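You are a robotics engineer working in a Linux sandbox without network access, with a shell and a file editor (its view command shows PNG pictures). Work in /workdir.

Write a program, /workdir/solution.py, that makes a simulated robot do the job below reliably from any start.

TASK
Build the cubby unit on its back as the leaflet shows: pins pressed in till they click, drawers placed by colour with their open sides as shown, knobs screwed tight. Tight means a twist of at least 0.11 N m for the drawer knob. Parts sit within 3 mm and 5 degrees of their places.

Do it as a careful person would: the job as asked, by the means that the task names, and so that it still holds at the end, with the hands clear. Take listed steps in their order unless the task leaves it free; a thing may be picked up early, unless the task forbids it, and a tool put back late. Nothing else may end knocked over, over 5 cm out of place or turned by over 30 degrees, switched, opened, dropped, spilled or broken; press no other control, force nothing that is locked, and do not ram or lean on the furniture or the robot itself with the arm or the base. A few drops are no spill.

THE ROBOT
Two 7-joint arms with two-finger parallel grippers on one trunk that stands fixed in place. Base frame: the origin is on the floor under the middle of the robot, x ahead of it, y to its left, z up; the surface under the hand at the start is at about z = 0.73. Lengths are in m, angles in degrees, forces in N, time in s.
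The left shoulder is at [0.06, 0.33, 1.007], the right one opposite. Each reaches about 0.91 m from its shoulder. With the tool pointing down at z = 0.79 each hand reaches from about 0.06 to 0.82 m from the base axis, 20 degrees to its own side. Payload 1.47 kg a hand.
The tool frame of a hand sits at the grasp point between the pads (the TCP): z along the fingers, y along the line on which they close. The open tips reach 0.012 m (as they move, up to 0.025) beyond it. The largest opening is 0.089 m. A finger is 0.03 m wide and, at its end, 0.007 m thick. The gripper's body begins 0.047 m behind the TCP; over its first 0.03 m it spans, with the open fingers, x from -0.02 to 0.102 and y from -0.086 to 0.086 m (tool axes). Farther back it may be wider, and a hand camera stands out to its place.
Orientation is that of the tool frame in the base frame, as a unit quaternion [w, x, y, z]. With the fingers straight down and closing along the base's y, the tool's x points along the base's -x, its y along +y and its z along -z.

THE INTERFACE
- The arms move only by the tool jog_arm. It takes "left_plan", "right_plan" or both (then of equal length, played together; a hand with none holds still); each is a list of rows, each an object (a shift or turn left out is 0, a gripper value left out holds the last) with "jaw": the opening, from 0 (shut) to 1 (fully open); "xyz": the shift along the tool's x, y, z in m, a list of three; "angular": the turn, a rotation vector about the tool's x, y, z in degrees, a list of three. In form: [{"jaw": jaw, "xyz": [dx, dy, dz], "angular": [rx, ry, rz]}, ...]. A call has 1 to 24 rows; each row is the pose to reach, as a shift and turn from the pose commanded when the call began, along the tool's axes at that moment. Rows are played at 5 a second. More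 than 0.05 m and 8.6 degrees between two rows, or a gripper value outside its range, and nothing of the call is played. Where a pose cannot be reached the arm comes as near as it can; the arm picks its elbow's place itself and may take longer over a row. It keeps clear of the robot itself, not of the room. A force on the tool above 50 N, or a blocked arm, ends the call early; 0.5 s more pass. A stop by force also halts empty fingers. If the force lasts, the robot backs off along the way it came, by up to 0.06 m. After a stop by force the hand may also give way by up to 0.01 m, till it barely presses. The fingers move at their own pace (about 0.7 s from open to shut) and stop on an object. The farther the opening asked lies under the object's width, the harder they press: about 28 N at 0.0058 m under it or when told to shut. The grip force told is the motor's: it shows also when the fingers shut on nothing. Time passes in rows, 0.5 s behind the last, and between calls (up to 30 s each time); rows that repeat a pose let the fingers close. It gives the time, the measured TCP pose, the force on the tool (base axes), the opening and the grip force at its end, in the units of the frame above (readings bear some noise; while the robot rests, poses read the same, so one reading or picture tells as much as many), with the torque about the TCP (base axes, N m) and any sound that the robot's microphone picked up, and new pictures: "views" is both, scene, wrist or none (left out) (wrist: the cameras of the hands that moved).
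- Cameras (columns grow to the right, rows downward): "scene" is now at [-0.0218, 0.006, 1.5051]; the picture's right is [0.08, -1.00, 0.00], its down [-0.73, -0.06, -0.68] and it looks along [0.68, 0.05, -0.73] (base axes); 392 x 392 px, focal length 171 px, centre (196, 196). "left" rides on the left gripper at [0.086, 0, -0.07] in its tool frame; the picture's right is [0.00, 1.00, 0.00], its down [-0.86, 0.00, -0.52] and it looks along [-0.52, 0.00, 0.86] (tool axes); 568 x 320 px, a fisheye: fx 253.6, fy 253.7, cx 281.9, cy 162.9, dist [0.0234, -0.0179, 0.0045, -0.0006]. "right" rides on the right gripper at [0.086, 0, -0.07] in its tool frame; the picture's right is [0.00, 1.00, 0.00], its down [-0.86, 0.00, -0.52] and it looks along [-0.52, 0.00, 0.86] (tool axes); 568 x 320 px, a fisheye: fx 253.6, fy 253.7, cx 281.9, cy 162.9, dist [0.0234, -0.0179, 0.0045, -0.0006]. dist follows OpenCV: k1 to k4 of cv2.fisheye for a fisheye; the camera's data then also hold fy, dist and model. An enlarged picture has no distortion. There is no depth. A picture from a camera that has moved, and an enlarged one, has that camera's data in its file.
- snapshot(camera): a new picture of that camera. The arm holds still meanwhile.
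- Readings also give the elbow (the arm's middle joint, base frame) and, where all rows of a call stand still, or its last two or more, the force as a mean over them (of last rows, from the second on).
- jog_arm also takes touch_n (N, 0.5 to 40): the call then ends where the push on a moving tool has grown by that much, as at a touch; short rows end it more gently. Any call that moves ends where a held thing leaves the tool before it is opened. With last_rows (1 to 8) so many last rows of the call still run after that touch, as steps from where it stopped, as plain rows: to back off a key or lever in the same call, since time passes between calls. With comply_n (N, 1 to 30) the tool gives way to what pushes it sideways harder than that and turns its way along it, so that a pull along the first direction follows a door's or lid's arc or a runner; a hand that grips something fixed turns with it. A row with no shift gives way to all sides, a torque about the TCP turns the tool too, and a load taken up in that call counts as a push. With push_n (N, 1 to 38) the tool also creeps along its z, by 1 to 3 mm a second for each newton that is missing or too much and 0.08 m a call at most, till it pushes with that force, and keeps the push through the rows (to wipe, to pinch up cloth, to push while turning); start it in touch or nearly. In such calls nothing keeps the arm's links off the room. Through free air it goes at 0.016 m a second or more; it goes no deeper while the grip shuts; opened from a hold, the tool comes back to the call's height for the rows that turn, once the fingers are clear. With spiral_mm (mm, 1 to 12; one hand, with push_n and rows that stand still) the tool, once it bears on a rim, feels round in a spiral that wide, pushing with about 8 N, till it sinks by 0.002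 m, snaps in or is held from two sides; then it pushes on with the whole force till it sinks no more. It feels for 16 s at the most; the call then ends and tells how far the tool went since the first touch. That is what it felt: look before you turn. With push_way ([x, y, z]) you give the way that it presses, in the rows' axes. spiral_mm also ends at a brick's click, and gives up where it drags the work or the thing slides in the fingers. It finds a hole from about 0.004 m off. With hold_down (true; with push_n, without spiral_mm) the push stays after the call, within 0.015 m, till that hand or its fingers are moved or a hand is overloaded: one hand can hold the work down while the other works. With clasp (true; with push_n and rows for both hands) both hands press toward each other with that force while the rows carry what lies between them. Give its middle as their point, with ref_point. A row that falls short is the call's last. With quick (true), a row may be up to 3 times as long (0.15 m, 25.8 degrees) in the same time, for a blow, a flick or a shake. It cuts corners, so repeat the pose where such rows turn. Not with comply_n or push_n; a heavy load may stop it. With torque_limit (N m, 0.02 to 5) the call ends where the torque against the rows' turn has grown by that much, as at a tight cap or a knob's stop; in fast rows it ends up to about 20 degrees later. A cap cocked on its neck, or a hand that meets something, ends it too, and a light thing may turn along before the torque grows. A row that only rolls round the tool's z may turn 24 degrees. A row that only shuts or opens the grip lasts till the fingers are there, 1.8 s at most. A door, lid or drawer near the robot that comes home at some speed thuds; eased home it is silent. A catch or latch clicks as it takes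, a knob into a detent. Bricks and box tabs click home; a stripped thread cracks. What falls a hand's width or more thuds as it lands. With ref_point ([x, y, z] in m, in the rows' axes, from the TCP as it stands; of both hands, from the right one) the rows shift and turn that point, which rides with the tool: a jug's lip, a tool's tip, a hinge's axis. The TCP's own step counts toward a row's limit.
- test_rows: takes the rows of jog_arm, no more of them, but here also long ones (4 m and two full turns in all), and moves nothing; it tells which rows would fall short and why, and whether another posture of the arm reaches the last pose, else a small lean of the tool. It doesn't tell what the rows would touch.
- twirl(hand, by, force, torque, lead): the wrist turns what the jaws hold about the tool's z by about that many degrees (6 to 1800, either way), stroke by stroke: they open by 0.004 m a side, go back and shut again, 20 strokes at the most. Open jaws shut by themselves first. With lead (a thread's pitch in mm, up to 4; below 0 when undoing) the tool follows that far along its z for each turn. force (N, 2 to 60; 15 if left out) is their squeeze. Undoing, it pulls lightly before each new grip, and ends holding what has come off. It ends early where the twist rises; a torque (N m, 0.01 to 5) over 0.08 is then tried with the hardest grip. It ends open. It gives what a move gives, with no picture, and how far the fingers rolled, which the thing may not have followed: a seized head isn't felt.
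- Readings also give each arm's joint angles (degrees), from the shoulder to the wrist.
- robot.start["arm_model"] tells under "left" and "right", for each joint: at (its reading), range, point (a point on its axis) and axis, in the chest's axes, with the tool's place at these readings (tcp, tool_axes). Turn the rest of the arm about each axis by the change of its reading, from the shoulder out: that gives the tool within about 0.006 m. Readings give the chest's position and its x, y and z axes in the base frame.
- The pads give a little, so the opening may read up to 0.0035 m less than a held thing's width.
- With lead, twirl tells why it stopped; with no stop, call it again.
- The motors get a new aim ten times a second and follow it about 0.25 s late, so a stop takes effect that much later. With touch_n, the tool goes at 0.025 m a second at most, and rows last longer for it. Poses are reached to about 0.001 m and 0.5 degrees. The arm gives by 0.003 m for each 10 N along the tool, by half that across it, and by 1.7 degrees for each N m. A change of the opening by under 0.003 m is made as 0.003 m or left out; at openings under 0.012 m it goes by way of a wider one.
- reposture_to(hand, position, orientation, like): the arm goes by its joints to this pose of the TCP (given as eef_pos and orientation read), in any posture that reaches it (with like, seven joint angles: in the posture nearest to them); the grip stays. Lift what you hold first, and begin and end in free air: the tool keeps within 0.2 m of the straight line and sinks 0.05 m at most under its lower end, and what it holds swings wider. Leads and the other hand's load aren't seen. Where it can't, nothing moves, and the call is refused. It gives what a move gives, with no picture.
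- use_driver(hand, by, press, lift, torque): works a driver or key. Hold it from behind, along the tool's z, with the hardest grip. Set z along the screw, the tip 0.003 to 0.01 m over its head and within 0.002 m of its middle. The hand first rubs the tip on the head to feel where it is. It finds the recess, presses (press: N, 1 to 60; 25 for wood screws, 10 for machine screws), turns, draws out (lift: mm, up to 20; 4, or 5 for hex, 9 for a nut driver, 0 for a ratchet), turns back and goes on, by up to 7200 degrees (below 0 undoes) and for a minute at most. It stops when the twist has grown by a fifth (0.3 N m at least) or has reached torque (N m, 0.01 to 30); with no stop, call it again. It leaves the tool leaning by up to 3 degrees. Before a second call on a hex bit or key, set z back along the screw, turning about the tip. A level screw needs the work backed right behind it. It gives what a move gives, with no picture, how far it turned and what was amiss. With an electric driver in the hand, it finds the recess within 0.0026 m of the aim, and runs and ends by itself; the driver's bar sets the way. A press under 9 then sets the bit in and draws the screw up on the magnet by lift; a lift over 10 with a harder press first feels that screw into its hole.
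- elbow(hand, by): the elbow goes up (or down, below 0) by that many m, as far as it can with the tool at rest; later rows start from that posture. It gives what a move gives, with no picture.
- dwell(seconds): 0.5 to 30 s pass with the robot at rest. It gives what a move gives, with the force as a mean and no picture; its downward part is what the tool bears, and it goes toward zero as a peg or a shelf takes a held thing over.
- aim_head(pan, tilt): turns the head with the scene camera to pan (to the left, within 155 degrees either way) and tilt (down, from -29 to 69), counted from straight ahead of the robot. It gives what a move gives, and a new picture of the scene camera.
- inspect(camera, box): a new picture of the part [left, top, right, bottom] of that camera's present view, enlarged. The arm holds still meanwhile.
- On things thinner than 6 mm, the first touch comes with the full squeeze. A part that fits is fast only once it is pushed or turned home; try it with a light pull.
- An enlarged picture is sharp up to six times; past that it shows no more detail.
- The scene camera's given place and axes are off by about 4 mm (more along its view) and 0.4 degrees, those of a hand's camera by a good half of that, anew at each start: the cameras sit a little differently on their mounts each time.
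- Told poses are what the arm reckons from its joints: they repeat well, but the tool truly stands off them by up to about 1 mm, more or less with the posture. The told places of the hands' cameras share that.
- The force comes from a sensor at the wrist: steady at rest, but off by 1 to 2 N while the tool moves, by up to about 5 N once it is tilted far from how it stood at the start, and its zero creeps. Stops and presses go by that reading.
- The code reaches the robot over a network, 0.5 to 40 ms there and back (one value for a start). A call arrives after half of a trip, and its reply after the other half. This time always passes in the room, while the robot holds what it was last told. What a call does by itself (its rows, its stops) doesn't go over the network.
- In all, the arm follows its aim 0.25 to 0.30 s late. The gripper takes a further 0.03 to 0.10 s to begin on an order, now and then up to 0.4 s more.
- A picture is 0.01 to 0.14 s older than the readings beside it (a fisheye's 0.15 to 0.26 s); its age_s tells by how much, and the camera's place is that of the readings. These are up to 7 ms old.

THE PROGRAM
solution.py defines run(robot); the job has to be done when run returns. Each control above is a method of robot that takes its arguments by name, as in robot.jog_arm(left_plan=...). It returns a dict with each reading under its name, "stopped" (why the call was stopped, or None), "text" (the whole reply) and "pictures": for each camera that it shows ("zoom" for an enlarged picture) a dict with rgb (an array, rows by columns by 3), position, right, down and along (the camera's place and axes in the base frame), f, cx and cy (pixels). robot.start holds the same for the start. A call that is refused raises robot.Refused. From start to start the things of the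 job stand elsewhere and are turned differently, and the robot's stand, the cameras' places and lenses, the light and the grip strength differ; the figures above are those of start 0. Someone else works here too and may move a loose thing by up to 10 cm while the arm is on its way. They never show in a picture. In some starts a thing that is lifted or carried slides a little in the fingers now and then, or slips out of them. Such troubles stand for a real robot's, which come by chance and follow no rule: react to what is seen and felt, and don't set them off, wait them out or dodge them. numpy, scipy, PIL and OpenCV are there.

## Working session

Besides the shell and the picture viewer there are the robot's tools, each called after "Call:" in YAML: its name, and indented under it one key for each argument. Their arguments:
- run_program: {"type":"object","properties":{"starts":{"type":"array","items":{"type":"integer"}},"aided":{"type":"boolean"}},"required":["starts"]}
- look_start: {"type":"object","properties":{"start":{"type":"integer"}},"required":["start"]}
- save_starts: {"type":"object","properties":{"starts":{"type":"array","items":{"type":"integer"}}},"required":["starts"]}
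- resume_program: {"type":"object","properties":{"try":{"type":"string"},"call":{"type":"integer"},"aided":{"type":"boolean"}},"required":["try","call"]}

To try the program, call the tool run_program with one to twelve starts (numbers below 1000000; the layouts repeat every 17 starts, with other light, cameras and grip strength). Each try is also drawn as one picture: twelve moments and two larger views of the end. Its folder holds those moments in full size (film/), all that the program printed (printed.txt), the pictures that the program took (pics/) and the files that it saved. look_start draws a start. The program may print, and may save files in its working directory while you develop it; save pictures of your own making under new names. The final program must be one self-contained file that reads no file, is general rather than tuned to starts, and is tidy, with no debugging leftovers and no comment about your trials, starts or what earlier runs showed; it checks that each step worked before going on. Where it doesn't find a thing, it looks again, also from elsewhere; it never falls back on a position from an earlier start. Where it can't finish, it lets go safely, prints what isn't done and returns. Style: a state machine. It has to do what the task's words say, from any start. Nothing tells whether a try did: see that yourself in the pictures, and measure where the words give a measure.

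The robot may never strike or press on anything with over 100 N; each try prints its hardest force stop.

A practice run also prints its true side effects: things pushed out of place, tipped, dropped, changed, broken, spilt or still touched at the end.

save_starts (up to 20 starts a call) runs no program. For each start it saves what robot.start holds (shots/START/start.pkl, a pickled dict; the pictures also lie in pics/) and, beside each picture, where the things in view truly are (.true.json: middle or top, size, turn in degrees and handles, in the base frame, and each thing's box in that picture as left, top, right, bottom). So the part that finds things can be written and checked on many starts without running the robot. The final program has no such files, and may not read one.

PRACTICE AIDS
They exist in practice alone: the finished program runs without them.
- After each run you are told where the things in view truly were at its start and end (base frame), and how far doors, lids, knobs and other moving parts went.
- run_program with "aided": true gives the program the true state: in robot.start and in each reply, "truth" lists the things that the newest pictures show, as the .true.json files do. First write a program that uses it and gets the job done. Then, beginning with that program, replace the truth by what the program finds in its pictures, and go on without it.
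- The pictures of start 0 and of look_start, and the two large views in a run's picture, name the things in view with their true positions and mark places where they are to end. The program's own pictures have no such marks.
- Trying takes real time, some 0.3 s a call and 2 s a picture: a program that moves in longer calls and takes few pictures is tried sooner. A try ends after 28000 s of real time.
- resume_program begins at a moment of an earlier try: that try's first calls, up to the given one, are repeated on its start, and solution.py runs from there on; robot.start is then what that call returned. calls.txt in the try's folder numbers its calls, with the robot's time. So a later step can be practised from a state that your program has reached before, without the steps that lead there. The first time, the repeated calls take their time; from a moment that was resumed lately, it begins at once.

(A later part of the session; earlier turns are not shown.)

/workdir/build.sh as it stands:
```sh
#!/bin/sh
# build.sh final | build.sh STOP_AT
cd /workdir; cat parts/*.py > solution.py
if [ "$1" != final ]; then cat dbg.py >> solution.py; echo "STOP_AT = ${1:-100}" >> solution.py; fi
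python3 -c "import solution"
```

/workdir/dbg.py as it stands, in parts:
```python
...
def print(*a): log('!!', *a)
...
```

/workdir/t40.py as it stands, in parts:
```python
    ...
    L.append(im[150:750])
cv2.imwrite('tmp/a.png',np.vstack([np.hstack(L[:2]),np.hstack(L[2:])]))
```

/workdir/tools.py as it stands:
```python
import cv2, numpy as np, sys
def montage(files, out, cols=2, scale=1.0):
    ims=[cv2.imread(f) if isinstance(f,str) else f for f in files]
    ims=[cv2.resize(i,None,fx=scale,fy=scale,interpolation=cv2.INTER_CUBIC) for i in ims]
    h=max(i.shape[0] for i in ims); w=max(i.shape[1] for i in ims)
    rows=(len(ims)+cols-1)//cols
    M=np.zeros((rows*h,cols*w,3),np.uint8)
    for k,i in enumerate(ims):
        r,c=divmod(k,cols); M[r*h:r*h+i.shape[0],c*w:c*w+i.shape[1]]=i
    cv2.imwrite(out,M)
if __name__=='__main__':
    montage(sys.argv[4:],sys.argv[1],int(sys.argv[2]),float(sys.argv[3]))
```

Call:
run_program:
  starts: [96,97,98,99,100,101,102,103,104,105,106,107]

```text
start 96: the program ran to its end; ended at 1623 s after 782 calls; force stops 0; side effects: none; picture: runs/040_start96/film.png
truly, at the start (base frame, m): side panel middle [0.44, 0.27, 0.781], turned 0.0 degrees; side panel middle [0.5, 0.27, 0.781], turned 0.0 degrees; shelf board middle [0.56, 0.3, 0.777], turned -90.0 degrees; shelf board middle [0.62, 0.3, 0.777], turned -90.0 degrees; shelf board middle [0.68, 0.3, 0.777], turned -90.0 degrees; divider middle [0.43, 0.095, 0.781], turned 0.0 degrees; divider middle [0.43, 0.0, 0.781], turned 0.0 degrees; divider middle [0.43, -0.095, 0.781], turned 0.0 degrees; small red drawer middle [0.799, -0.304, 0.756], turned -123.0 degrees; small yellow drawer middle [0.567, -0.305, 0.786], turned 106.0 degrees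; small blue drawer middle [0.634, -0.172, 0.786], turned -70.0 degrees; small green drawer middle [0.553, -0.218, 0.786], turned -106.0 degrees; drawer knob middle [0.495, -0.195, 0.753], turned -90.0 degrees; locking pin middle [0.457, -0.183, 0.766], turned -157.0 degrees; drawer knob middle [0.495, -0.251, 0.753], turned -90.0 degrees; locking pin middle [0.43, -0.243, 0.77], turned -90.0 degrees
truly, at the end (base frame, m): side panel middle [0.591, -0.099, 0.785], turned -90.0 degrees; side panel middle [0.59, 0.101, 0.785], turned 90.0 degrees; shelf board middle [0.655, 0.001, 0.789], turned -90.0 degrees; shelf board middle [0.526, 0.001, 0.789], turned -90.0 degrees; shelf board middle [0.59, 0.001, 0.789], turned 90.0 degrees; divider middle [0.558, -0.032, 0.785], turned 90.0 degrees; divider middle [0.622, 0.034, 0.785], turned 90.0 degrees; divider middle [0.623, -0.033, 0.785], turned -90.0 degrees; small red drawer middle [0.623, 0.068, 0.798], turned -88.0 degrees; small yellow drawer middle [0.622, 0.001, 0.798], turned -89.0 degrees; small blue drawer middle [0.622, -0.066, 0.798], turned -89.0 degrees; small green drawer middle [0.558, -0.066, 0.798], turned -90.0 degrees; drawer knob middle [0.623, 0.068, 0.845], turned -27.0 degrees; locking pin middle [0.527, -0.099, 0.812], turned -156.0 degrees; drawer knob middle [0.622, 0.001, 0.845], turned -116.0 degrees; locking pin middle [0.655, -0.099, 0.812], turned 31.0 degrees
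PICK: the fingers met something on their way
FIT: the red drawer is held otherwise than planned
The cubby unit is built.

start 97: the program ran to its end; ended at 1498 s after 659 calls; force stops 0; side effects: none; picture: runs/040_start97/film.png
truly, at the start (base frame, m): side panel middle [0.39, 0.22, 0.781], turned 0.0 degrees; side panel middle [0.45, 0.22, 0.781], turned 0.0 degrees; shelf board middle [0.51, 0.25, 0.777], turned -90.0 degrees; shelf board middle [0.57, 0.25, 0.777], turned -90.0 degrees; shelf board middle [0.63, 0.25, 0.777], turned -90.0 degrees; divider middle [0.38, 0.045, 0.781], turned 0.0 degrees; divider middle [0.38, -0.05, 0.781], turned 0.0 degrees; divider middle [0.38, -0.145, 0.781], turned 0.0 degrees; small red drawer middle [0.603, -0.363, 0.786], turned -178.0 degrees; small yellow drawer middle [0.53, -0.355, 0.786], turned -95.0 degrees; small blue drawer middle [0.619, -0.214, 0.786], turned 2.0 degrees; small green drawer middle [0.536, -0.244, 0.786], turned -146.0 degrees; drawer knob middle [0.445, -0.245, 0.753], turned -90.0 degrees; locking pin middle [0.428, -0.175, 0.766], turned 177.0 degrees; drawer knob middle [0.459, -0.283, 0.753], turned 83.0 degrees; locking pin middle [0.344, -0.303, 0.766], turned -121.0 degrees
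truly, at the end (base frame, m): side panel middle [0.541, -0.15, 0.785], turned -90.0 degrees; side panel middle [0.54, 0.051, 0.785], turned -90.0 degrees; shelf board middle [0.605, -0.049, 0.789], turned -90.0 degrees; shelf board middle [0.476, -0.049, 0.789], turned 90.0 degrees; shelf board middle [0.54, -0.049, 0.789], turned -90.0 degrees; divider middle [0.573, -0.083, 0.785], turned -90.0 degrees; divider middle [0.508, -0.083, 0.785], turned -91.0 degrees; divider middle [0.573, -0.016, 0.785], turned -90.0 degrees; small red drawer middle [0.572, 0.017, 0.798], turned -90.0 degrees; small yellow drawer middle [0.572, -0.05, 0.798], turned -89.0 degrees; small blue drawer middle [0.572, -0.116, 0.798], turned -91.0 degrees; small green drawer middle [0.508, -0.116, 0.798], turned -89.0 degrees; drawer knob middle [0.508, -0.116, 0.845], turned 2.0 degrees; locking pin middle [0.605, -0.149, 0.812], turned 177.0 degrees; drawer knob middle [0.572, -0.116, 0.845], turned 82.0 degrees; locking pin middle [0.476, 0.051, 0.812], turned -121.0 degrees
The cubby unit is built.

start 98: the program ran to its end; ended at 1601 s after 717 calls; force stops 0; side effects: none; picture: runs/040_start98/film.png
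truly, at the start (base frame, m): side panel middle [0.44, 0.22, 0.781], turned 0.0 degrees; side panel middle [0.5, 0.22, 0.781], turned 0.0 degrees; shelf board middle [0.56, 0.25, 0.777], turned -90.0 degrees; shelf board middle [0.62, 0.25, 0.777], turned -90.0 degrees; shelf board middle [0.68, 0.25, 0.777], turned -90.0 degrees; divider middle [0.43, 0.045, 0.781], turned 0.0 degrees; divider middle [0.43, -0.05, 0.781], turned 0.0 degrees; divider middle [0.43, -0.145, 0.781], turned 0.0 degrees; small red drawer middle [0.655, -0.372, 0.786], turned 7.0 degrees; small yellow drawer middle [0.58, -0.355, 0.786], turned -95.0 degrees; small blue drawer middle [0.691, -0.259, 0.786], turned 119.0 degrees; small green drawer middle [0.58, -0.265, 0.786], turned -82.0 degrees; drawer knob middle [0.508, -0.216, 0.753], turned -75.0 degrees; locking pin middle [0.446, -0.212, 0.766], turned 99.0 degrees; drawer knob middle [0.516, -0.303, 0.753], turned 0.0 degrees; locking pin middle [0.364, -0.273, 0.766], turned -1.0 degrees
truly, at the end (base frame, m): side panel middle [0.59, 0.05, 0.785], turned 90.0 degrees; side panel middle [0.59, -0.15, 0.785], turned -90.0 degrees; shelf board middle [0.59, -0.05, 0.789], turned 90.0 degrees; shelf board middle [0.654, -0.05, 0.789], turned 90.0 degrees; shelf board middle [0.526, -0.05, 0.789], turned 90.0 degrees; divider middle [0.558, -0.083, 0.785], turned -90.0 degrees; divider middle [0.622, -0.017, 0.785], turned -92.0 degrees; divider middle [0.622, -0.083, 0.785], turned -90.0 degrees; small red drawer middle [0.622, 0.016, 0.798], turned -91.0 degrees; small yellow drawer middle [0.622, -0.051, 0.798], turned -90.0 degrees; small blue drawer middle [0.622, -0.117, 0.798], turned -90.0 degrees; small green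 drawer middle [0.558, -0.117, 0.798], turned -91.0 degrees; drawer knob middle [0.622, 0.016, 0.845], turned -41.0 degrees; locking pin middle [0.526, -0.15, 0.812], turned 99.0 degrees; drawer knob middle [0.622, -0.051, 0.845], turned 2.0 degrees; locking pin middle [0.654, 0.05, 0.812], turned 88.0 degrees
FIT: the left hand was stopped: stopped in row 13 (left hand): the held thing left the tool; the commanded pose is now the measured one
The cubby unit is built.

start 99: the program ran to its end; ended at 1581 s after 694 calls; force stops 0; side effects: none; picture: runs/040_start99/film.png
truly, at the start (base frame, m): side panel middle [0.44, 0.22, 0.781], turned 0.0 degrees; side panel middle [0.5, 0.22, 0.781], turned 0.0 degrees; shelf board middle [0.56, 0.25, 0.777], turned -90.0 degrees; shelf board middle [0.62, 0.25, 0.777], turned -90.0 degrees; shelf board middle [0.68, 0.25, 0.777], turned -90.0 degrees; divider middle [0.43, 0.045, 0.781], turned 0.0 degrees; divider middle [0.43, -0.05, 0.781], turned 0.0 degrees; divider middle [0.43, -0.145, 0.781], turned 0.0 degrees; small red drawer middle [0.784, -0.398, 0.756], turned -28.0 degrees; small yellow drawer middle [0.564, -0.345, 0.786], turned -130.0 degrees; small blue drawer middle [0.656, -0.257, 0.786], turned -127.0 degrees; small green drawer middle [0.577, -0.234, 0.786], turned 4.0 degrees; drawer knob middle [0.462, -0.255, 0.753], turned 58.0 degrees; locking pin middle [0.397, -0.214, 0.766], turned -99.0 degrees; drawer knob middle [0.495, -0.301, 0.753], turned -90.0 degrees; locking pin middle [0.383, -0.3, 0.766], turned 2.0 degrees
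truly, at the end (base frame, m): side panel middle [0.59, 0.051, 0.785], turned 90.0 degrees; side panel middle [0.59, -0.149, 0.785], turned -90.0 degrees; shelf board middle [0.655, -0.049, 0.789], turned -90.0 degrees; shelf board middle [0.59, -0.049, 0.789], turned 90.0 degrees; shelf board middle [0.527, -0.049, 0.789], turned 90.0 degrees; divider middle [0.623, -0.083, 0.785], turned -90.0 degrees; divider middle [0.558, -0.082, 0.785], turned -90.0 degrees; divider middle [0.623, -0.016, 0.785], turned -90.0 degrees; small red drawer middle [0.623, 0.017, 0.798], turned -89.0 degrees; small yellow drawer middle [0.623, -0.049, 0.798], turned -91.0 degrees; small blue drawer middle [0.623, -0.116, 0.798], turned -89.0 degrees; small green drawer middle [0.558, -0.116, 0.798], turned -89.0 degrees; drawer knob middle [0.623, 0.017, 0.845], turned 30.0 degrees; locking pin middle [0.526, 0.051, 0.812], turned -100.0 degrees; drawer knob middle [0.623, -0.049, 0.845], turned -87.0 degrees; locking pin middle [0.654, 0.051, 0.812], turned 2.0 degrees
The cubby unit is built.

start 100: the program ran to its end; ended at 1540 s after 680 calls; force stops 0; side effects: none; picture: runs/040_start100/film.png
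truly, at the start (base frame, m): side panel middle [0.44, 0.22, 0.781], turned 0.0 degrees; side panel middle [0.5, 0.22, 0.781], turned 0.0 degrees; shelf board middle [0.56, 0.25, 0.777], turned -90.0 degrees; shelf board middle [0.62, 0.25, 0.777], turned -90.0 degrees; shelf board middle [0.68, 0.25, 0.777], turned -90.0 degrees; divider middle [0.43, 0.045, 0.781], turned 0.0 degrees; divider middle [0.43, -0.05, 0.781], turned 0.0 degrees; divider middle [0.43, -0.145, 0.781], turned 0.0 degrees; small red drawer middle [0.716, -0.364, 0.786], turned 179.0 degrees; small yellow drawer middle [0.59, -0.397, 0.786], turned 14.0 degrees; small blue drawer middle [0.678, -0.251, 0.786], turned -2.0 degrees; small green drawer middle [0.558, -0.255, 0.786], turned 102.0 degrees; drawer knob middle [0.495, -0.245, 0.753], turned -90.0 degrees; locking pin middle [0.385, -0.233, 0.766], turned -46.0 degrees; drawer knob middle [0.495, -0.301, 0.753], turned -90.0 degrees; locking pin middle [0.378, -0.294, 0.766], turned -54.0 degrees
truly, at the end (base frame, m): side panel middle [0.59, 0.051, 0.785], turned 90.0 degrees; side panel middle [0.59, -0.15, 0.785], turned -90.0 degrees; shelf board middle [0.654, -0.05, 0.789], turned -90.0 degrees; shelf board middle [0.526, -0.049, 0.789], turned 90.0 degrees; shelf board middle [0.589, -0.049, 0.789], turned 90.0 degrees; divider middle [0.622, -0.016, 0.785], turned -90.0 degrees; divider middle [0.622, -0.083, 0.785], turned -90.0 degrees; divider middle [0.557, -0.083, 0.785], turned -91.0 degrees; small red drawer middle [0.622, 0.017, 0.798], turned -92.0 degrees; small yellow drawer middle [0.622, -0.05, 0.798], turned -89.0 degrees; small blue drawer middle [0.622, -0.116, 0.798], turned -90.0 degrees; small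 green drawer middle [0.558, -0.117, 0.798], turned -89.0 degrees; drawer knob middle [0.558, -0.117, 0.845], turned -89.0 degrees; locking pin middle [0.654, 0.051, 0.812], turned 44.0 degrees; drawer knob middle [0.622, -0.116, 0.845], turned 92.0 degrees; locking pin middle [0.654, -0.15, 0.812], turned -53.0 degrees
The cubby unit is built.

start 101: the program ran to its end; ended at 1538 s after 738 calls; force stops 0; side effects: none; picture: runs/040_start101/film.png
truly, at the start (base frame, m): side panel middle [0.44, 0.32, 0.781], turned 0.0 degrees; side panel middle [0.5, 0.32, 0.781], turned 0.0 degrees; shelf board middle [0.56, 0.35, 0.777], turned -90.0 degrees; shelf board middle [0.62, 0.35, 0.777], turned -90.0 degrees; shelf board middle [0.68, 0.35, 0.777], turned -90.0 degrees; divider middle [0.43, 0.145, 0.781], turned 0.0 degrees; divider middle [0.43, 0.05, 0.781], turned 0.0 degrees; divider middle [0.43, -0.045, 0.781], turned 0.0 degrees; small red drawer middle [0.715, -0.285, 0.786], turned 30.0 degrees; small yellow drawer middle [0.576, -0.284, 0.786], turned -34.0 degrees; small blue drawer middle [0.67, -0.165, 0.786], turned -100.0 degrees; small green drawer middle [0.58, -0.165, 0.786], turned -82.0 degrees; drawer knob middle [0.495, -0.145, 0.753], turned -90.0 degrees; locking pin middle [0.397, -0.101, 0.766], turned 69.0 degrees; drawer knob middle [0.495, -0.201, 0.753], turned -90.0 degrees; locking pin middle [0.374, -0.174, 0.766], turned 92.0 degrees
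truly, at the end (base frame, m): side panel middle [0.591, -0.05, 0.785], turned 90.0 degrees; side panel middle [0.59, 0.15, 0.785], turned 90.0 degrees; shelf board middle [0.655, 0.05, 0.789], turned -90.0 degrees; shelf board middle [0.526, 0.05, 0.789], turned -90.0 degrees; shelf board middle [0.59, 0.05, 0.789], turned -90.0 degrees; divider middle [0.558, 0.017, 0.785], turned 89.0 degrees; divider middle [0.622, 0.017, 0.785], turned 89.0 degrees; divider middle [0.623, 0.083, 0.785], turned 90.0 degrees; small red drawer middle [0.622, 0.117, 0.798], turned -90.0 degrees; small yellow drawer middle [0.622, 0.05, 0.798], turned -92.0 degrees; small blue drawer middle [0.622, -0.017, 0.798], turned -90.0 degrees; small green drawer middle [0.559, -0.016, 0.798], turned -90.0 degrees; drawer knob middle [0.559, -0.016, 0.845], turned 89.0 degrees; locking pin middle [0.654, 0.15, 0.812], turned -141.0 degrees; drawer knob middle [0.622, -0.017, 0.845], turned 90.0 degrees; locking pin middle [0.655, -0.05, 0.812], turned -28.0 degrees
The cubby unit is built.

start 102: the program ran to its end; ended at 1530 s after 707 calls; force stops 0; side effects: none; picture: runs/040_start102/film.png
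truly, at the start (base frame, m): side panel middle [0.44, 0.27, 0.781], turned 0.0 degrees; side panel middle [0.5, 0.27, 0.781], turned 0.0 degrees; shelf board middle [0.56, 0.3, 0.777], turned -90.0 degrees; shelf board middle [0.62, 0.3, 0.777], turned -90.0 degrees; shelf board middle [0.68, 0.3, 0.777], turned -90.0 degrees; divider middle [0.43, 0.095, 0.781], turned 0.0 degrees; divider middle [0.43, 0.0, 0.781], turned 0.0 degrees; divider middle [0.43, -0.095, 0.781], turned 0.0 degrees; small red drawer middle [0.805, -0.258, 0.756], turned 91.0 degrees; small yellow drawer middle [0.58, -0.305, 0.786], turned -95.0 degrees; small blue drawer middle [0.627, -0.192, 0.786], turned 92.0 degrees; small green drawer middle [0.553, -0.22, 0.786], turned -68.0 degrees; drawer knob middle [0.495, -0.195, 0.753], turned -90.0 degrees; locking pin middle [0.443, -0.156, 0.766], turned -131.0 degrees; drawer knob middle [0.495, -0.251, 0.753], turned -90.0 degrees; locking pin middle [0.399, -0.24, 0.766], turned -117.0 degrees
truly, at the end (base frame, m): side panel middle [0.59, -0.1, 0.785], turned -90.0 degrees; side panel middle [0.589, 0.1, 0.785], turned 90.0 degrees; shelf board middle [0.589, 0.0, 0.789], turned 90.0 degrees; shelf board middle [0.525, 0.0, 0.789], turned -90.0 degrees; shelf board middle [0.654, 0.0, 0.789], turned 90.0 degrees; divider middle [0.621, -0.034, 0.785], turned -90.0 degrees; divider middle [0.557, -0.033, 0.785], turned 90.0 degrees; divider middle [0.621, 0.033, 0.785], turned 90.0 degrees; small red drawer middle [0.621, 0.067, 0.798], turned -89.0 degrees; small yellow drawer middle [0.621, -0.001, 0.798], turned -90.0 degrees; small blue drawer middle [0.621, -0.068, 0.798], turned -90.0 degrees; small green drawer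 middle [0.557, -0.066, 0.798], turned -90.0 degrees; drawer knob middle [0.557, -0.066, 0.845], turned -86.0 degrees; locking pin middle [0.653, 0.1, 0.812], turned -131.0 degrees; drawer knob middle [0.621, -0.068, 0.845], turned -87.0 degrees; locking pin middle [0.525, 0.1, 0.812], turned -117.0 degrees
The cubby unit is built.

start 103: the program ran to its end; ended at 1599 s after 701 calls; force stops 0; side effects: none; picture: runs/040_start103/film.png
truly, at the start (base frame, m): side panel middle [0.39, 0.22, 0.781], turned 0.0 degrees; side panel middle [0.45, 0.22, 0.781], turned 0.0 degrees; shelf board middle [0.51, 0.25, 0.777], turned -90.0 degrees; shelf board middle [0.57, 0.25, 0.777], turned -90.0 degrees; shelf board middle [0.63, 0.25, 0.777], turned -90.0 degrees; divider middle [0.38, 0.045, 0.781], turned 0.0 degrees; divider middle [0.38, -0.05, 0.781], turned 0.0 degrees; divider middle [0.38, -0.145, 0.781], turned 0.0 degrees; small red drawer middle [0.657, -0.341, 0.786], turned -72.0 degrees; small yellow drawer middle [0.53, -0.355, 0.786], turned -95.0 degrees; small blue drawer middle [0.62, -0.265, 0.786], turned -100.0 degrees; small green drawer middle [0.536, -0.246, 0.786], turned -109.0 degrees; drawer knob middle [0.414, -0.243, 0.753], turned -16.0 degrees; locking pin middle [0.36, -0.233, 0.763], turned 78.0 degrees; drawer knob middle [0.409, -0.307, 0.753], turned -5.0 degrees; locking pin middle [0.314, -0.279, 0.766], turned 24.0 degrees
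truly, at the end (base frame, m): side panel middle [0.541, -0.149, 0.785], turned -90.0 degrees; side panel middle [0.541, 0.052, 0.785], turned 90.0 degrees; shelf board middle [0.605, -0.049, 0.789], turned 90.0 degrees; shelf board middle [0.477, -0.048, 0.789], turned 90.0 degrees; shelf board middle [0.541, -0.048, 0.789], turned -90.0 degrees; divider middle [0.573, -0.082, 0.785], turned -91.0 degrees; divider middle [0.573, -0.016, 0.785], turned -90.0 degrees; divider middle [0.508, -0.082, 0.785], turned -90.0 degrees; small red drawer middle [0.573, 0.017, 0.798], turned -89.0 degrees; small yellow drawer middle [0.573, -0.049, 0.798], turned -90.0 degrees; small blue drawer middle [0.573, -0.116, 0.798], turned -90.0 degrees; small green drawer middle [0.508, -0.115, 0.798], turned -89.0 degrees; drawer knob middle [0.573, -0.049, 0.845], turned -41.0 degrees; locking pin middle [0.477, -0.149, 0.812], turned 20.0 degrees; drawer knob middle [0.573, 0.017, 0.845], turned -1.0 degrees; locking pin middle [0.605, 0.052, 0.812], turned -97.0 degrees
PICK: the right hand was stopped: stopped in row 3 (right hand): the held thing left the tool; the commanded pose is now the measured one
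The cubby unit is built.

start 104: the program ran to its end; ended at 1863 s after 904 calls; force stops 0; side effects: none; picture: runs/040_start104/film.png
truly, at the start (base frame, m): side panel middle [0.44, 0.27, 0.781], turned 0.0 degrees; side panel middle [0.5, 0.27, 0.781], turned 0.0 degrees; shelf board middle [0.56, 0.3, 0.777], turned -90.0 degrees; shelf board middle [0.62, 0.3, 0.777], turned -90.0 degrees; shelf board middle [0.68, 0.3, 0.777], turned -90.0 degrees; divider middle [0.43, 0.095, 0.781], turned 0.0 degrees; divider middle [0.43, 0.0, 0.781], turned 0.0 degrees; divider middle [0.43, -0.095, 0.781], turned 0.0 degrees; small red drawer middle [0.712, -0.313, 0.786], turned -153.0 degrees; small yellow drawer middle [0.623, -0.355, 0.786], turned -95.0 degrees; small blue drawer middle [0.682, -0.203, 0.786], turned 171.0 degrees; small green drawer middle [0.594, -0.248, 0.786], turned 83.0 degrees; drawer knob middle [0.495, -0.195, 0.753], turned -90.0 degrees; locking pin middle [0.418, -0.159, 0.766], turned -5.0 degrees; drawer knob middle [0.495, -0.251, 0.753], turned -90.0 degrees; locking pin middle [0.455, -0.25, 0.766], turned 37.0 degrees
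truly, at the end (base frame, m): side panel middle [0.59, -0.1, 0.785], turned 90.0 degrees; side panel middle [0.591, 0.101, 0.785], turned 90.0 degrees; shelf board middle [0.655, 0.0, 0.789], turned -90.0 degrees; shelf board middle [0.59, 0.0, 0.789], turned -90.0 degrees; shelf board middle [0.526, 0.0, 0.789], turned 90.0 degrees; divider middle [0.623, 0.033, 0.785], turned 90.0 degrees; divider middle [0.558, -0.033, 0.785], turned 90.0 degrees; divider middle [0.622, -0.033, 0.785], turned -92.0 degrees; small red drawer middle [0.623, 0.067, 0.798], turned -92.0 degrees; small yellow drawer middle [0.623, 0.0, 0.798], turned -91.0 degrees; small blue drawer middle [0.622, -0.067, 0.798], turned -90.0 degrees; small green drawer middle [0.558, -0.067, 0.798], turned -90.0 degrees; drawer knob middle [0.623, 0.067, 0.845], turned -92.0 degrees; locking pin middle [0.527, 0.101, 0.812], turned -10.0 degrees; drawer knob middle [0.623, 0.0, 0.845], turned -90.0 degrees; locking pin middle [0.526, -0.1, 0.812], turned 37.0 degrees
PICK: the left hand was stopped: stopped in row 3 (left hand): the held thing left the tool; the commanded pose is now the measured one
PICK: the left hand was stopped: stopped in row 3 (left hand): the held thing left the tool; the commanded pose is now the measured one
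PICK: the side panel is not where it was
PICK: the right hand was stopped: stopped in row 1 (right hand): the held thing left the tool; the commanded pose is now the measured one
The cubby unit is built.

start 105: the program ran to its end; ended at 1656 s after 774 calls; force stops 0; side effects: none; picture: runs/040_start105/film.png
truly, at the start (base frame, m): side panel middle [0.44, 0.22, 0.781], turned 0.0 degrees; side panel middle [0.5, 0.22, 0.781], turned 0.0 degrees; shelf board middle [0.56, 0.25, 0.777], turned -90.0 degrees; shelf board middle [0.62, 0.25, 0.777], turned -90.0 degrees; shelf board middle [0.68, 0.25, 0.777], turned -90.0 degrees; divider middle [0.43, 0.045, 0.781], turned 0.0 degrees; divider middle [0.43, -0.05, 0.781], turned 0.0 degrees; divider middle [0.43, -0.145, 0.781], turned 0.0 degrees; small red drawer middle [0.694, -0.385, 0.786], turned 94.0 degrees; small yellow drawer middle [0.58, -0.355, 0.786], turned -95.0 degrees; small blue drawer middle [0.653, -0.261, 0.786], turned -21.0 degrees; small green drawer middle [0.551, -0.269, 0.786], turned -172.0 degrees; drawer knob middle [0.495, -0.245, 0.753], turned -90.0 degrees; locking pin middle [0.385, -0.165, 0.766], turned 123.0 degrees; drawer knob middle [0.473, -0.302, 0.753], turned 162.0 degrees; locking pin middle [0.396, -0.309, 0.766], turned -47.0 degrees
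truly, at the end (base frame, m): side panel middle [0.59, -0.149, 0.785], turned -90.0 degrees; side panel middle [0.59, 0.051, 0.785], turned 90.0 degrees; shelf board middle [0.654, -0.049, 0.789], turned -90.0 degrees; shelf board middle [0.526, -0.049, 0.789], turned -90.0 degrees; shelf board middle [0.59, -0.049, 0.789], turned -90.0 degrees; divider middle [0.622, -0.016, 0.785], turned -90.0 degrees; divider middle [0.558, -0.082, 0.785], turned -90.0 degrees; divider middle [0.622, -0.083, 0.785], turned -90.0 degrees; small red drawer middle [0.622, 0.017, 0.798], turned -89.0 degrees; small yellow drawer middle [0.622, -0.049, 0.798], turned -91.0 degrees; small blue drawer middle [0.623, -0.116, 0.798], turned -90.0 degrees; small green drawer middle [0.558, -0.115, 0.798], turned -89.0 degrees; drawer knob middle [0.622, 0.017, 0.845], turned 2.0 degrees; locking pin middle [0.654, 0.052, 0.812], turned 153.0 degrees; drawer knob middle [0.558, -0.115, 0.845], turned 165.0 degrees; locking pin middle [0.526, 0.052, 0.812], turned -17.0 degrees
PICK: the left hand was stopped: stopped in row 3 (left hand): the held thing left the tool; the commanded pose is now the measured one
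PICK: the left hand was stopped: stopped in row 3 (left hand): the held thing left the tool; the commanded pose is now the measured one
The cubby unit is built.

start 106: the program ran to its end; ended at 1543 s after 669 calls; force stops 0; side effects: none; picture: runs/040_start106/film.png
truly, at the start (base frame, m): side panel middle [0.39, 0.27, 0.781], turned 0.0 degrees; side panel middle [0.45, 0.27, 0.781], turned 0.0 degrees; shelf board middle [0.51, 0.3, 0.777], turned -90.0 degrees; shelf board middle [0.57, 0.3, 0.777], turned -90.0 degrees; shelf board middle [0.63, 0.3, 0.777], turned -90.0 degrees; divider middle [0.38, 0.095, 0.781], turned 0.0 degrees; divider middle [0.38, 0.0, 0.781], turned 0.0 degrees; divider middle [0.38, -0.095, 0.781], turned 0.0 degrees; small red drawer middle [0.612, -0.342, 0.786], turned -13.0 degrees; small yellow drawer middle [0.53, -0.305, 0.786], turned -95.0 degrees; small blue drawer middle [0.601, -0.199, 0.786], turned 20.0 degrees; small green drawer middle [0.506, -0.2, 0.786], turned 110.0 degrees; drawer knob middle [0.417, -0.203, 0.753], turned 107.0 degrees; locking pin middle [0.305, -0.226, 0.754], turned -83.0 degrees; drawer knob middle [0.445, -0.251, 0.753], turned -90.0 degrees; locking pin middle [0.339, -0.248, 0.766], turned 178.0 degrees
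truly, at the end (base frame, m): side panel middle [0.54, 0.101, 0.785], turned 90.0 degrees; side panel middle [0.54, -0.099, 0.785], turned 90.0 degrees; shelf board middle [0.605, 0.001, 0.789], turned -90.0 degrees; shelf board middle [0.476, 0.001, 0.789], turned -90.0 degrees; shelf board middle [0.54, 0.001, 0.789], turned -90.0 degrees; divider middle [0.573, -0.033, 0.785], turned 90.0 degrees; divider middle [0.573, 0.034, 0.785], turned 90.0 degrees; divider middle [0.508, -0.032, 0.785], turned -90.0 degrees; small red drawer middle [0.572, 0.068, 0.798], turned -89.0 degrees; small yellow drawer middle [0.573, 0.0, 0.798], turned -89.0 degrees; small blue drawer middle [0.572, -0.066, 0.798], turned -89.0 degrees; small green drawer middle [0.508, -0.066, 0.798], turned -90.0 degrees; drawer knob middle [0.572, 0.068, 0.845], turned 48.0 degrees; locking pin middle [0.604, 0.101, 0.812], turned 37.0 degrees; drawer knob middle [0.573, 0.0, 0.845], turned -88.0 degrees; locking pin middle [0.476, 0.101, 0.812], turned 178.0 degrees
The cubby unit is built.

start 107: the program ran to its end; ended at 1509 s after 690 calls; force stops 0; side effects: none; picture: runs/040_start107/film.png
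truly, at the start (base frame, m): side panel middle [0.34, 0.32, 0.781], turned 0.0 degrees; side panel middle [0.4, 0.32, 0.781], turned 0.0 degrees; shelf board middle [0.46, 0.35, 0.777], turned -90.0 degrees; shelf board middle [0.52, 0.35, 0.777], turned -90.0 degrees; shelf board middle [0.58, 0.35, 0.777], turned -90.0 degrees; divider middle [0.33, 0.145, 0.781], turned 0.0 degrees; divider middle [0.33, 0.05, 0.781], turned 0.0 degrees; divider middle [0.33, -0.045, 0.781], turned 0.0 degrees; small red drawer middle [0.565, -0.276, 0.786], turned 99.0 degrees; small yellow drawer middle [0.482, -0.265, 0.786], turned -107.0 degrees; small blue drawer middle [0.595, -0.156, 0.786], turned -72.0 degrees; small green drawer middle [0.484, -0.136, 0.786], turned 147.0 degrees; drawer knob middle [0.42, -0.14, 0.753], turned -114.0 degrees; locking pin middle [0.291, -0.162, 0.766], turned 17.0 degrees; drawer knob middle [0.382, -0.196, 0.753], turned 50.0 degrees; locking pin middle [0.33, -0.193, 0.77], turned -90.0 degrees
truly, at the end (base frame, m): side panel middle [0.49, 0.151, 0.785], turned 90.0 degrees; side panel middle [0.49, -0.05, 0.785], turned 90.0 degrees; shelf board middle [0.426, 0.051, 0.789], turned -90.0 degrees; shelf board middle [0.49, 0.05, 0.789], turned 90.0 degrees; shelf board middle [0.554, 0.05, 0.789], turned 90.0 degrees; divider middle [0.522, 0.017, 0.785], turned 90.0 degrees; divider middle [0.522, 0.084, 0.785], turned 89.0 degrees; divider middle [0.458, 0.017, 0.785], turned 90.0 degrees; small red drawer middle [0.522, 0.116, 0.798], turned -90.0 degrees; small yellow drawer middle [0.522, 0.05, 0.798], turned -91.0 degrees; small blue drawer middle [0.522, -0.017, 0.798], turned -89.0 degrees; small green drawer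 middle [0.458, -0.016, 0.798], turned -90.0 degrees; drawer knob middle [0.458, -0.016, 0.845], turned -20.0 degrees; locking pin middle [0.554, 0.151, 0.812], turned 107.0 degrees; drawer knob middle [0.522, -0.017, 0.845], turned 81.0 degrees; locking pin middle [0.554, -0.05, 0.812], turned -180.0 degrees
The cubby unit is built.
```

```bash
cd /workdir && cp solution.py good_2150.py && cp -r parts parts_good_2150 && ls runs/040_start96 runs/040_start96/film && ls runs/040_start96/pics | tail -8
```

```text
runs/040_start96:
calls.txt
film
film.png
pics
printed.txt
solution.py

runs/040_start96/film:
00_0s.png
01_37s.png
02_85s.png
03_148s.png
04_248s.png
05_343s.png
06_530s.png
07_730s.png
08_901s.png
09_1100s.png
10_1425s.png
11_1623s.png
834_zoom.json
834_zoom.png
837_zoom.json
837_zoom.png
840_zoom.json
840_zoom.png
843_zoom.json
843_zoom.png
```

View /workdir/runs/040_start104/film.png

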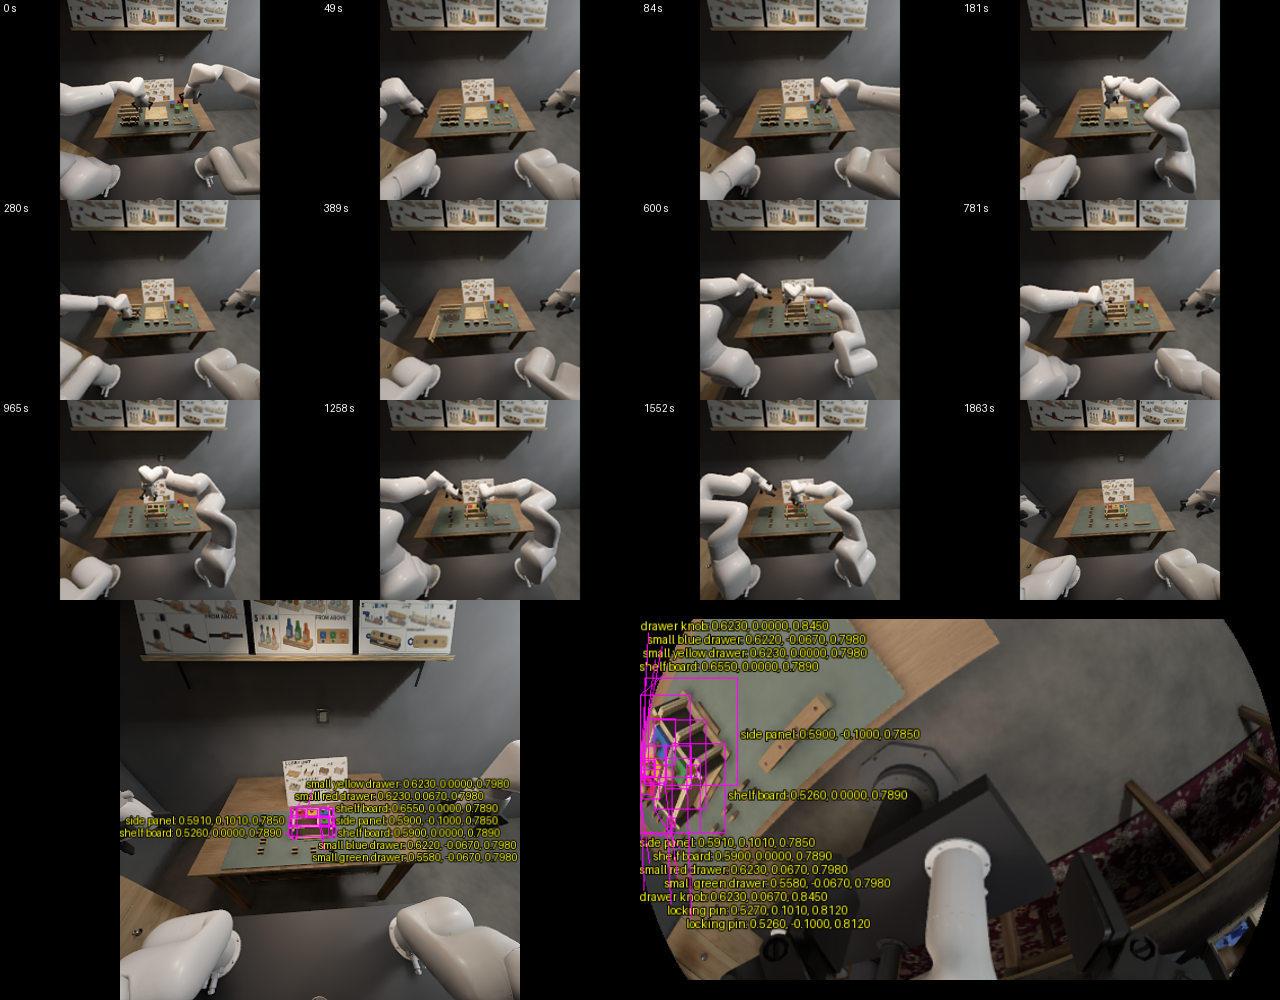

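```bash
cd /workdir && cat > endm.py <<'E'
import sys,glob,cv2,numpy as np
from tools import montage
L=[]
for r in sorted(glob.glob('runs/%s_start*'%sys.argv[1]),key=lambda r:int(r.split('start')[1])):
    f=sorted(glob.glob(r+'/pics/*_zoom.png'),key=lambda f:int(f.split('/')[-1].split('_')[0]))[-3]
    im=cv2.imread(f); h=im.shape[0]; im=cv2.resize(im[h//6:-h//6,h//6:-h//6],(400,400),interpolation=cv2.INTER_AREA)
    cv2.putText(im,r.split('start')[1],(5,20),0,.7,(0,255,255),2); L.append(im)
montage(L,'tmp/a.png',4,1.0)
E
python3 endm.py 040
```

```text
(no output)
```

View /workdir/tmp/a.png

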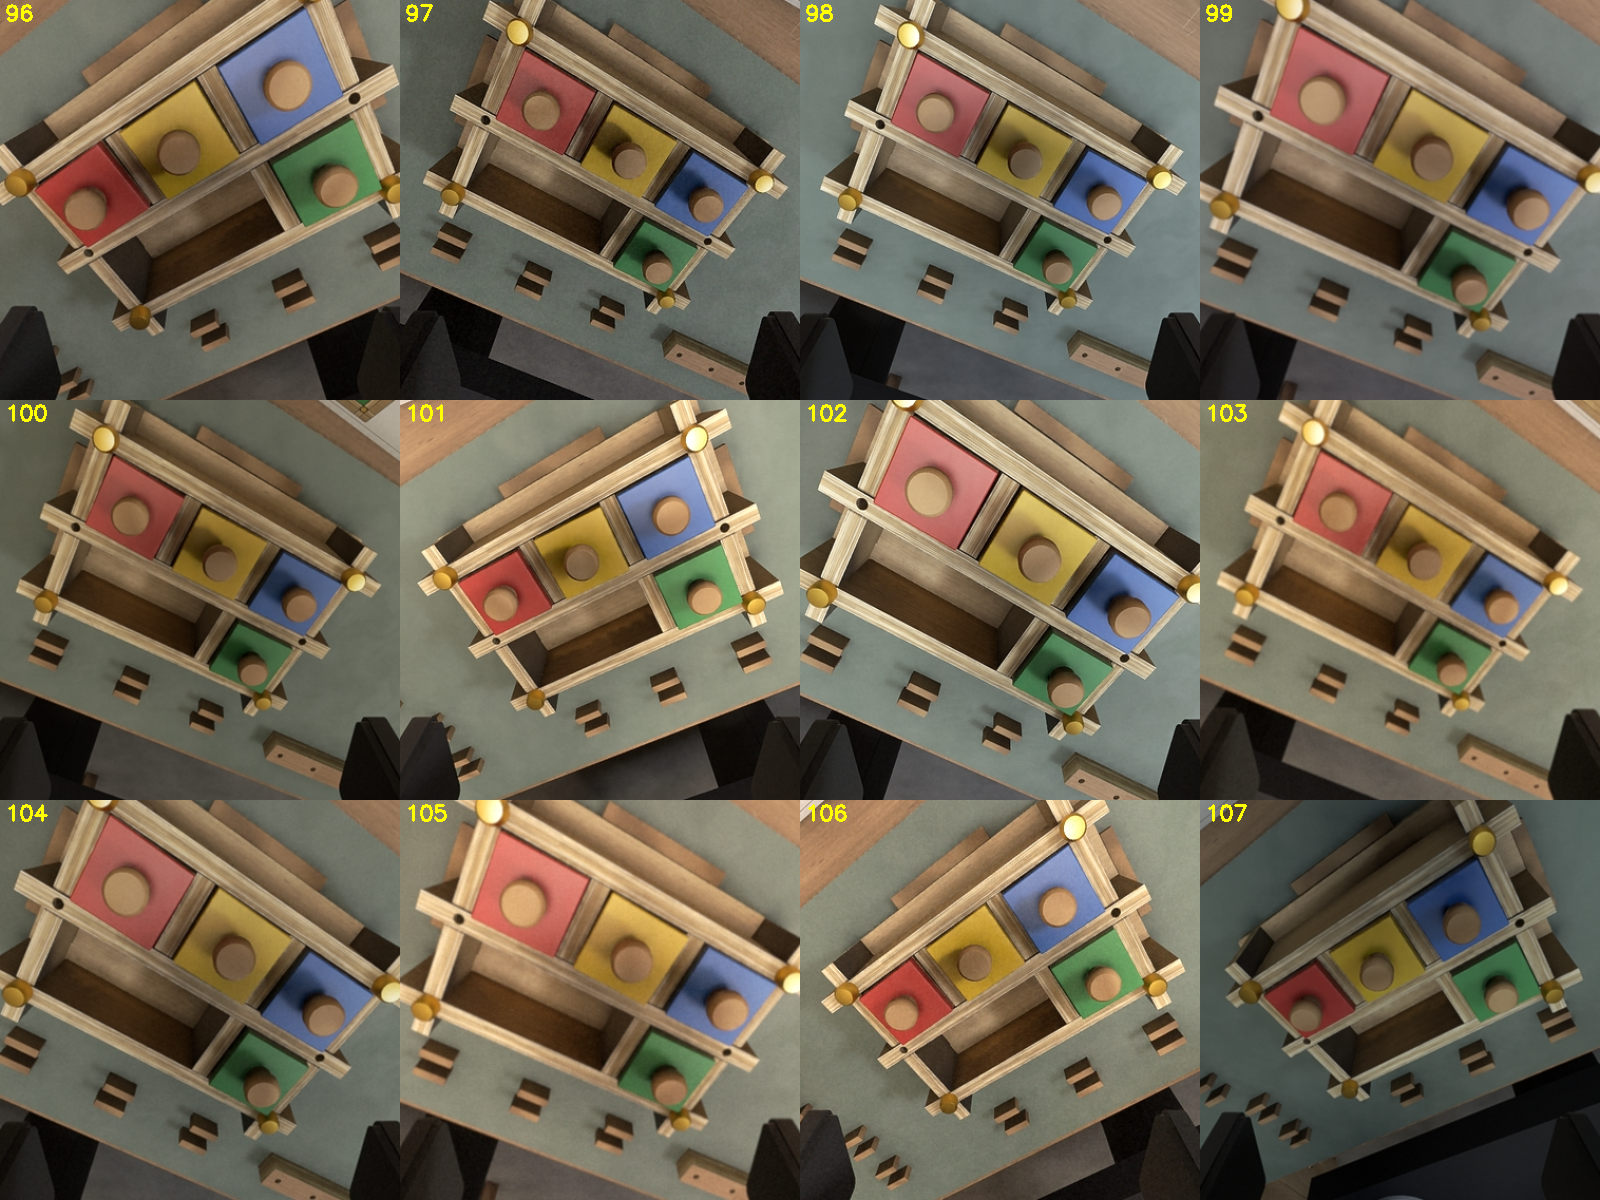

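```bash
cd /workdir && ls runs/040_start97/pics | head -6; ls pics | head -30; cat runs/040_start96/calls.txt | awk '{print $4}' | sort | uniq -c
```

```text
000_left.json
000_left.png
000_right.json
000_right.png
000_scene.json
000_scene.png
    161 inspect
    463 jog_arm
      5 reposture_to
    137 test_rows
     16 twirl
```

```bash
cd /workdir && ls runs/040_start97/pics | sed -n 7,12p; ls tmp | head -40; python3 - <<'E'
import cv2,glob
from tools import montage
L=[]
for s in (97,101):
    f=sorted(glob.glob('runs/040_start%d/pics/*_zoom.png'%s),key=lambda f:int(f.split('/')[-1].split('_')[0]))[1]
    im=cv2.imread(f); print(im.shape); L.append(cv2.resize(im,(900,900),interpolation=cv2.INTER_CUBIC))
montage(L,'tmp/a.png',2,1.0)
E
```

```text
009_zoom.json
009_zoom.png
010_zoom.json
010_zoom.png
011_zoom.json
011_zoom.png
033_start72_u127.png
033_start79_u126.png
a.png
a0.png
a1.png
a10.png
a11.png
a12.png
a13.png
a14.png
a15.png
a16.png
a2.png
a3.png
a4.png
a5.png
a6.png
a7.png
a8.png
a9.png
b.png
c.png
c068.png
c069.png
c071.png
col.pkl
faces_017.pkl
faces_018.pkl
faces_019.pkl
flip.pkl
inhand.pkl
o1
o2
sides.pkl
sides_old.pkl
sides_u.pkl
t23.out
votes.pkl
(392, 392, 3)
(392, 392, 3)
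```

View /workdir/tmp/a.png

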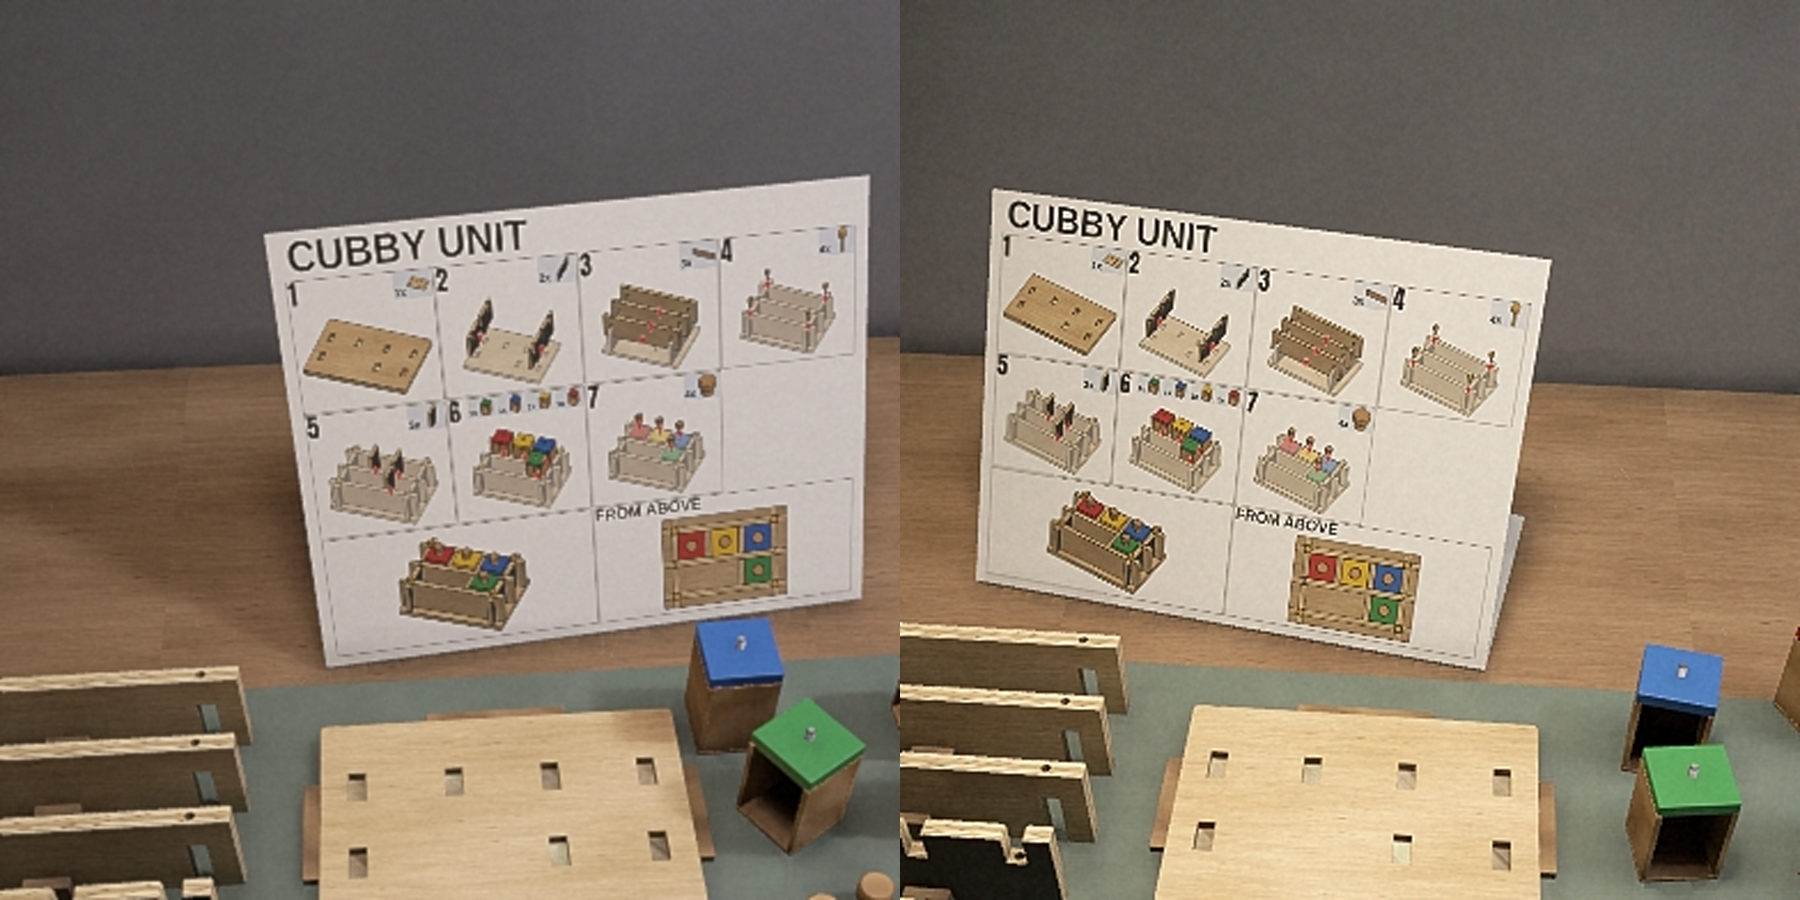

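```bash
cd /workdir && ./build.sh 100 && echo "DROPS = {'panel':.3,'board':.3,'divider':.2,'drawer':.3,'knob':.06}; MAX_TROUBLES = 30; SEED = 11" >> solution.py && python3 -c "import solution"
```

```text
(no output)
```

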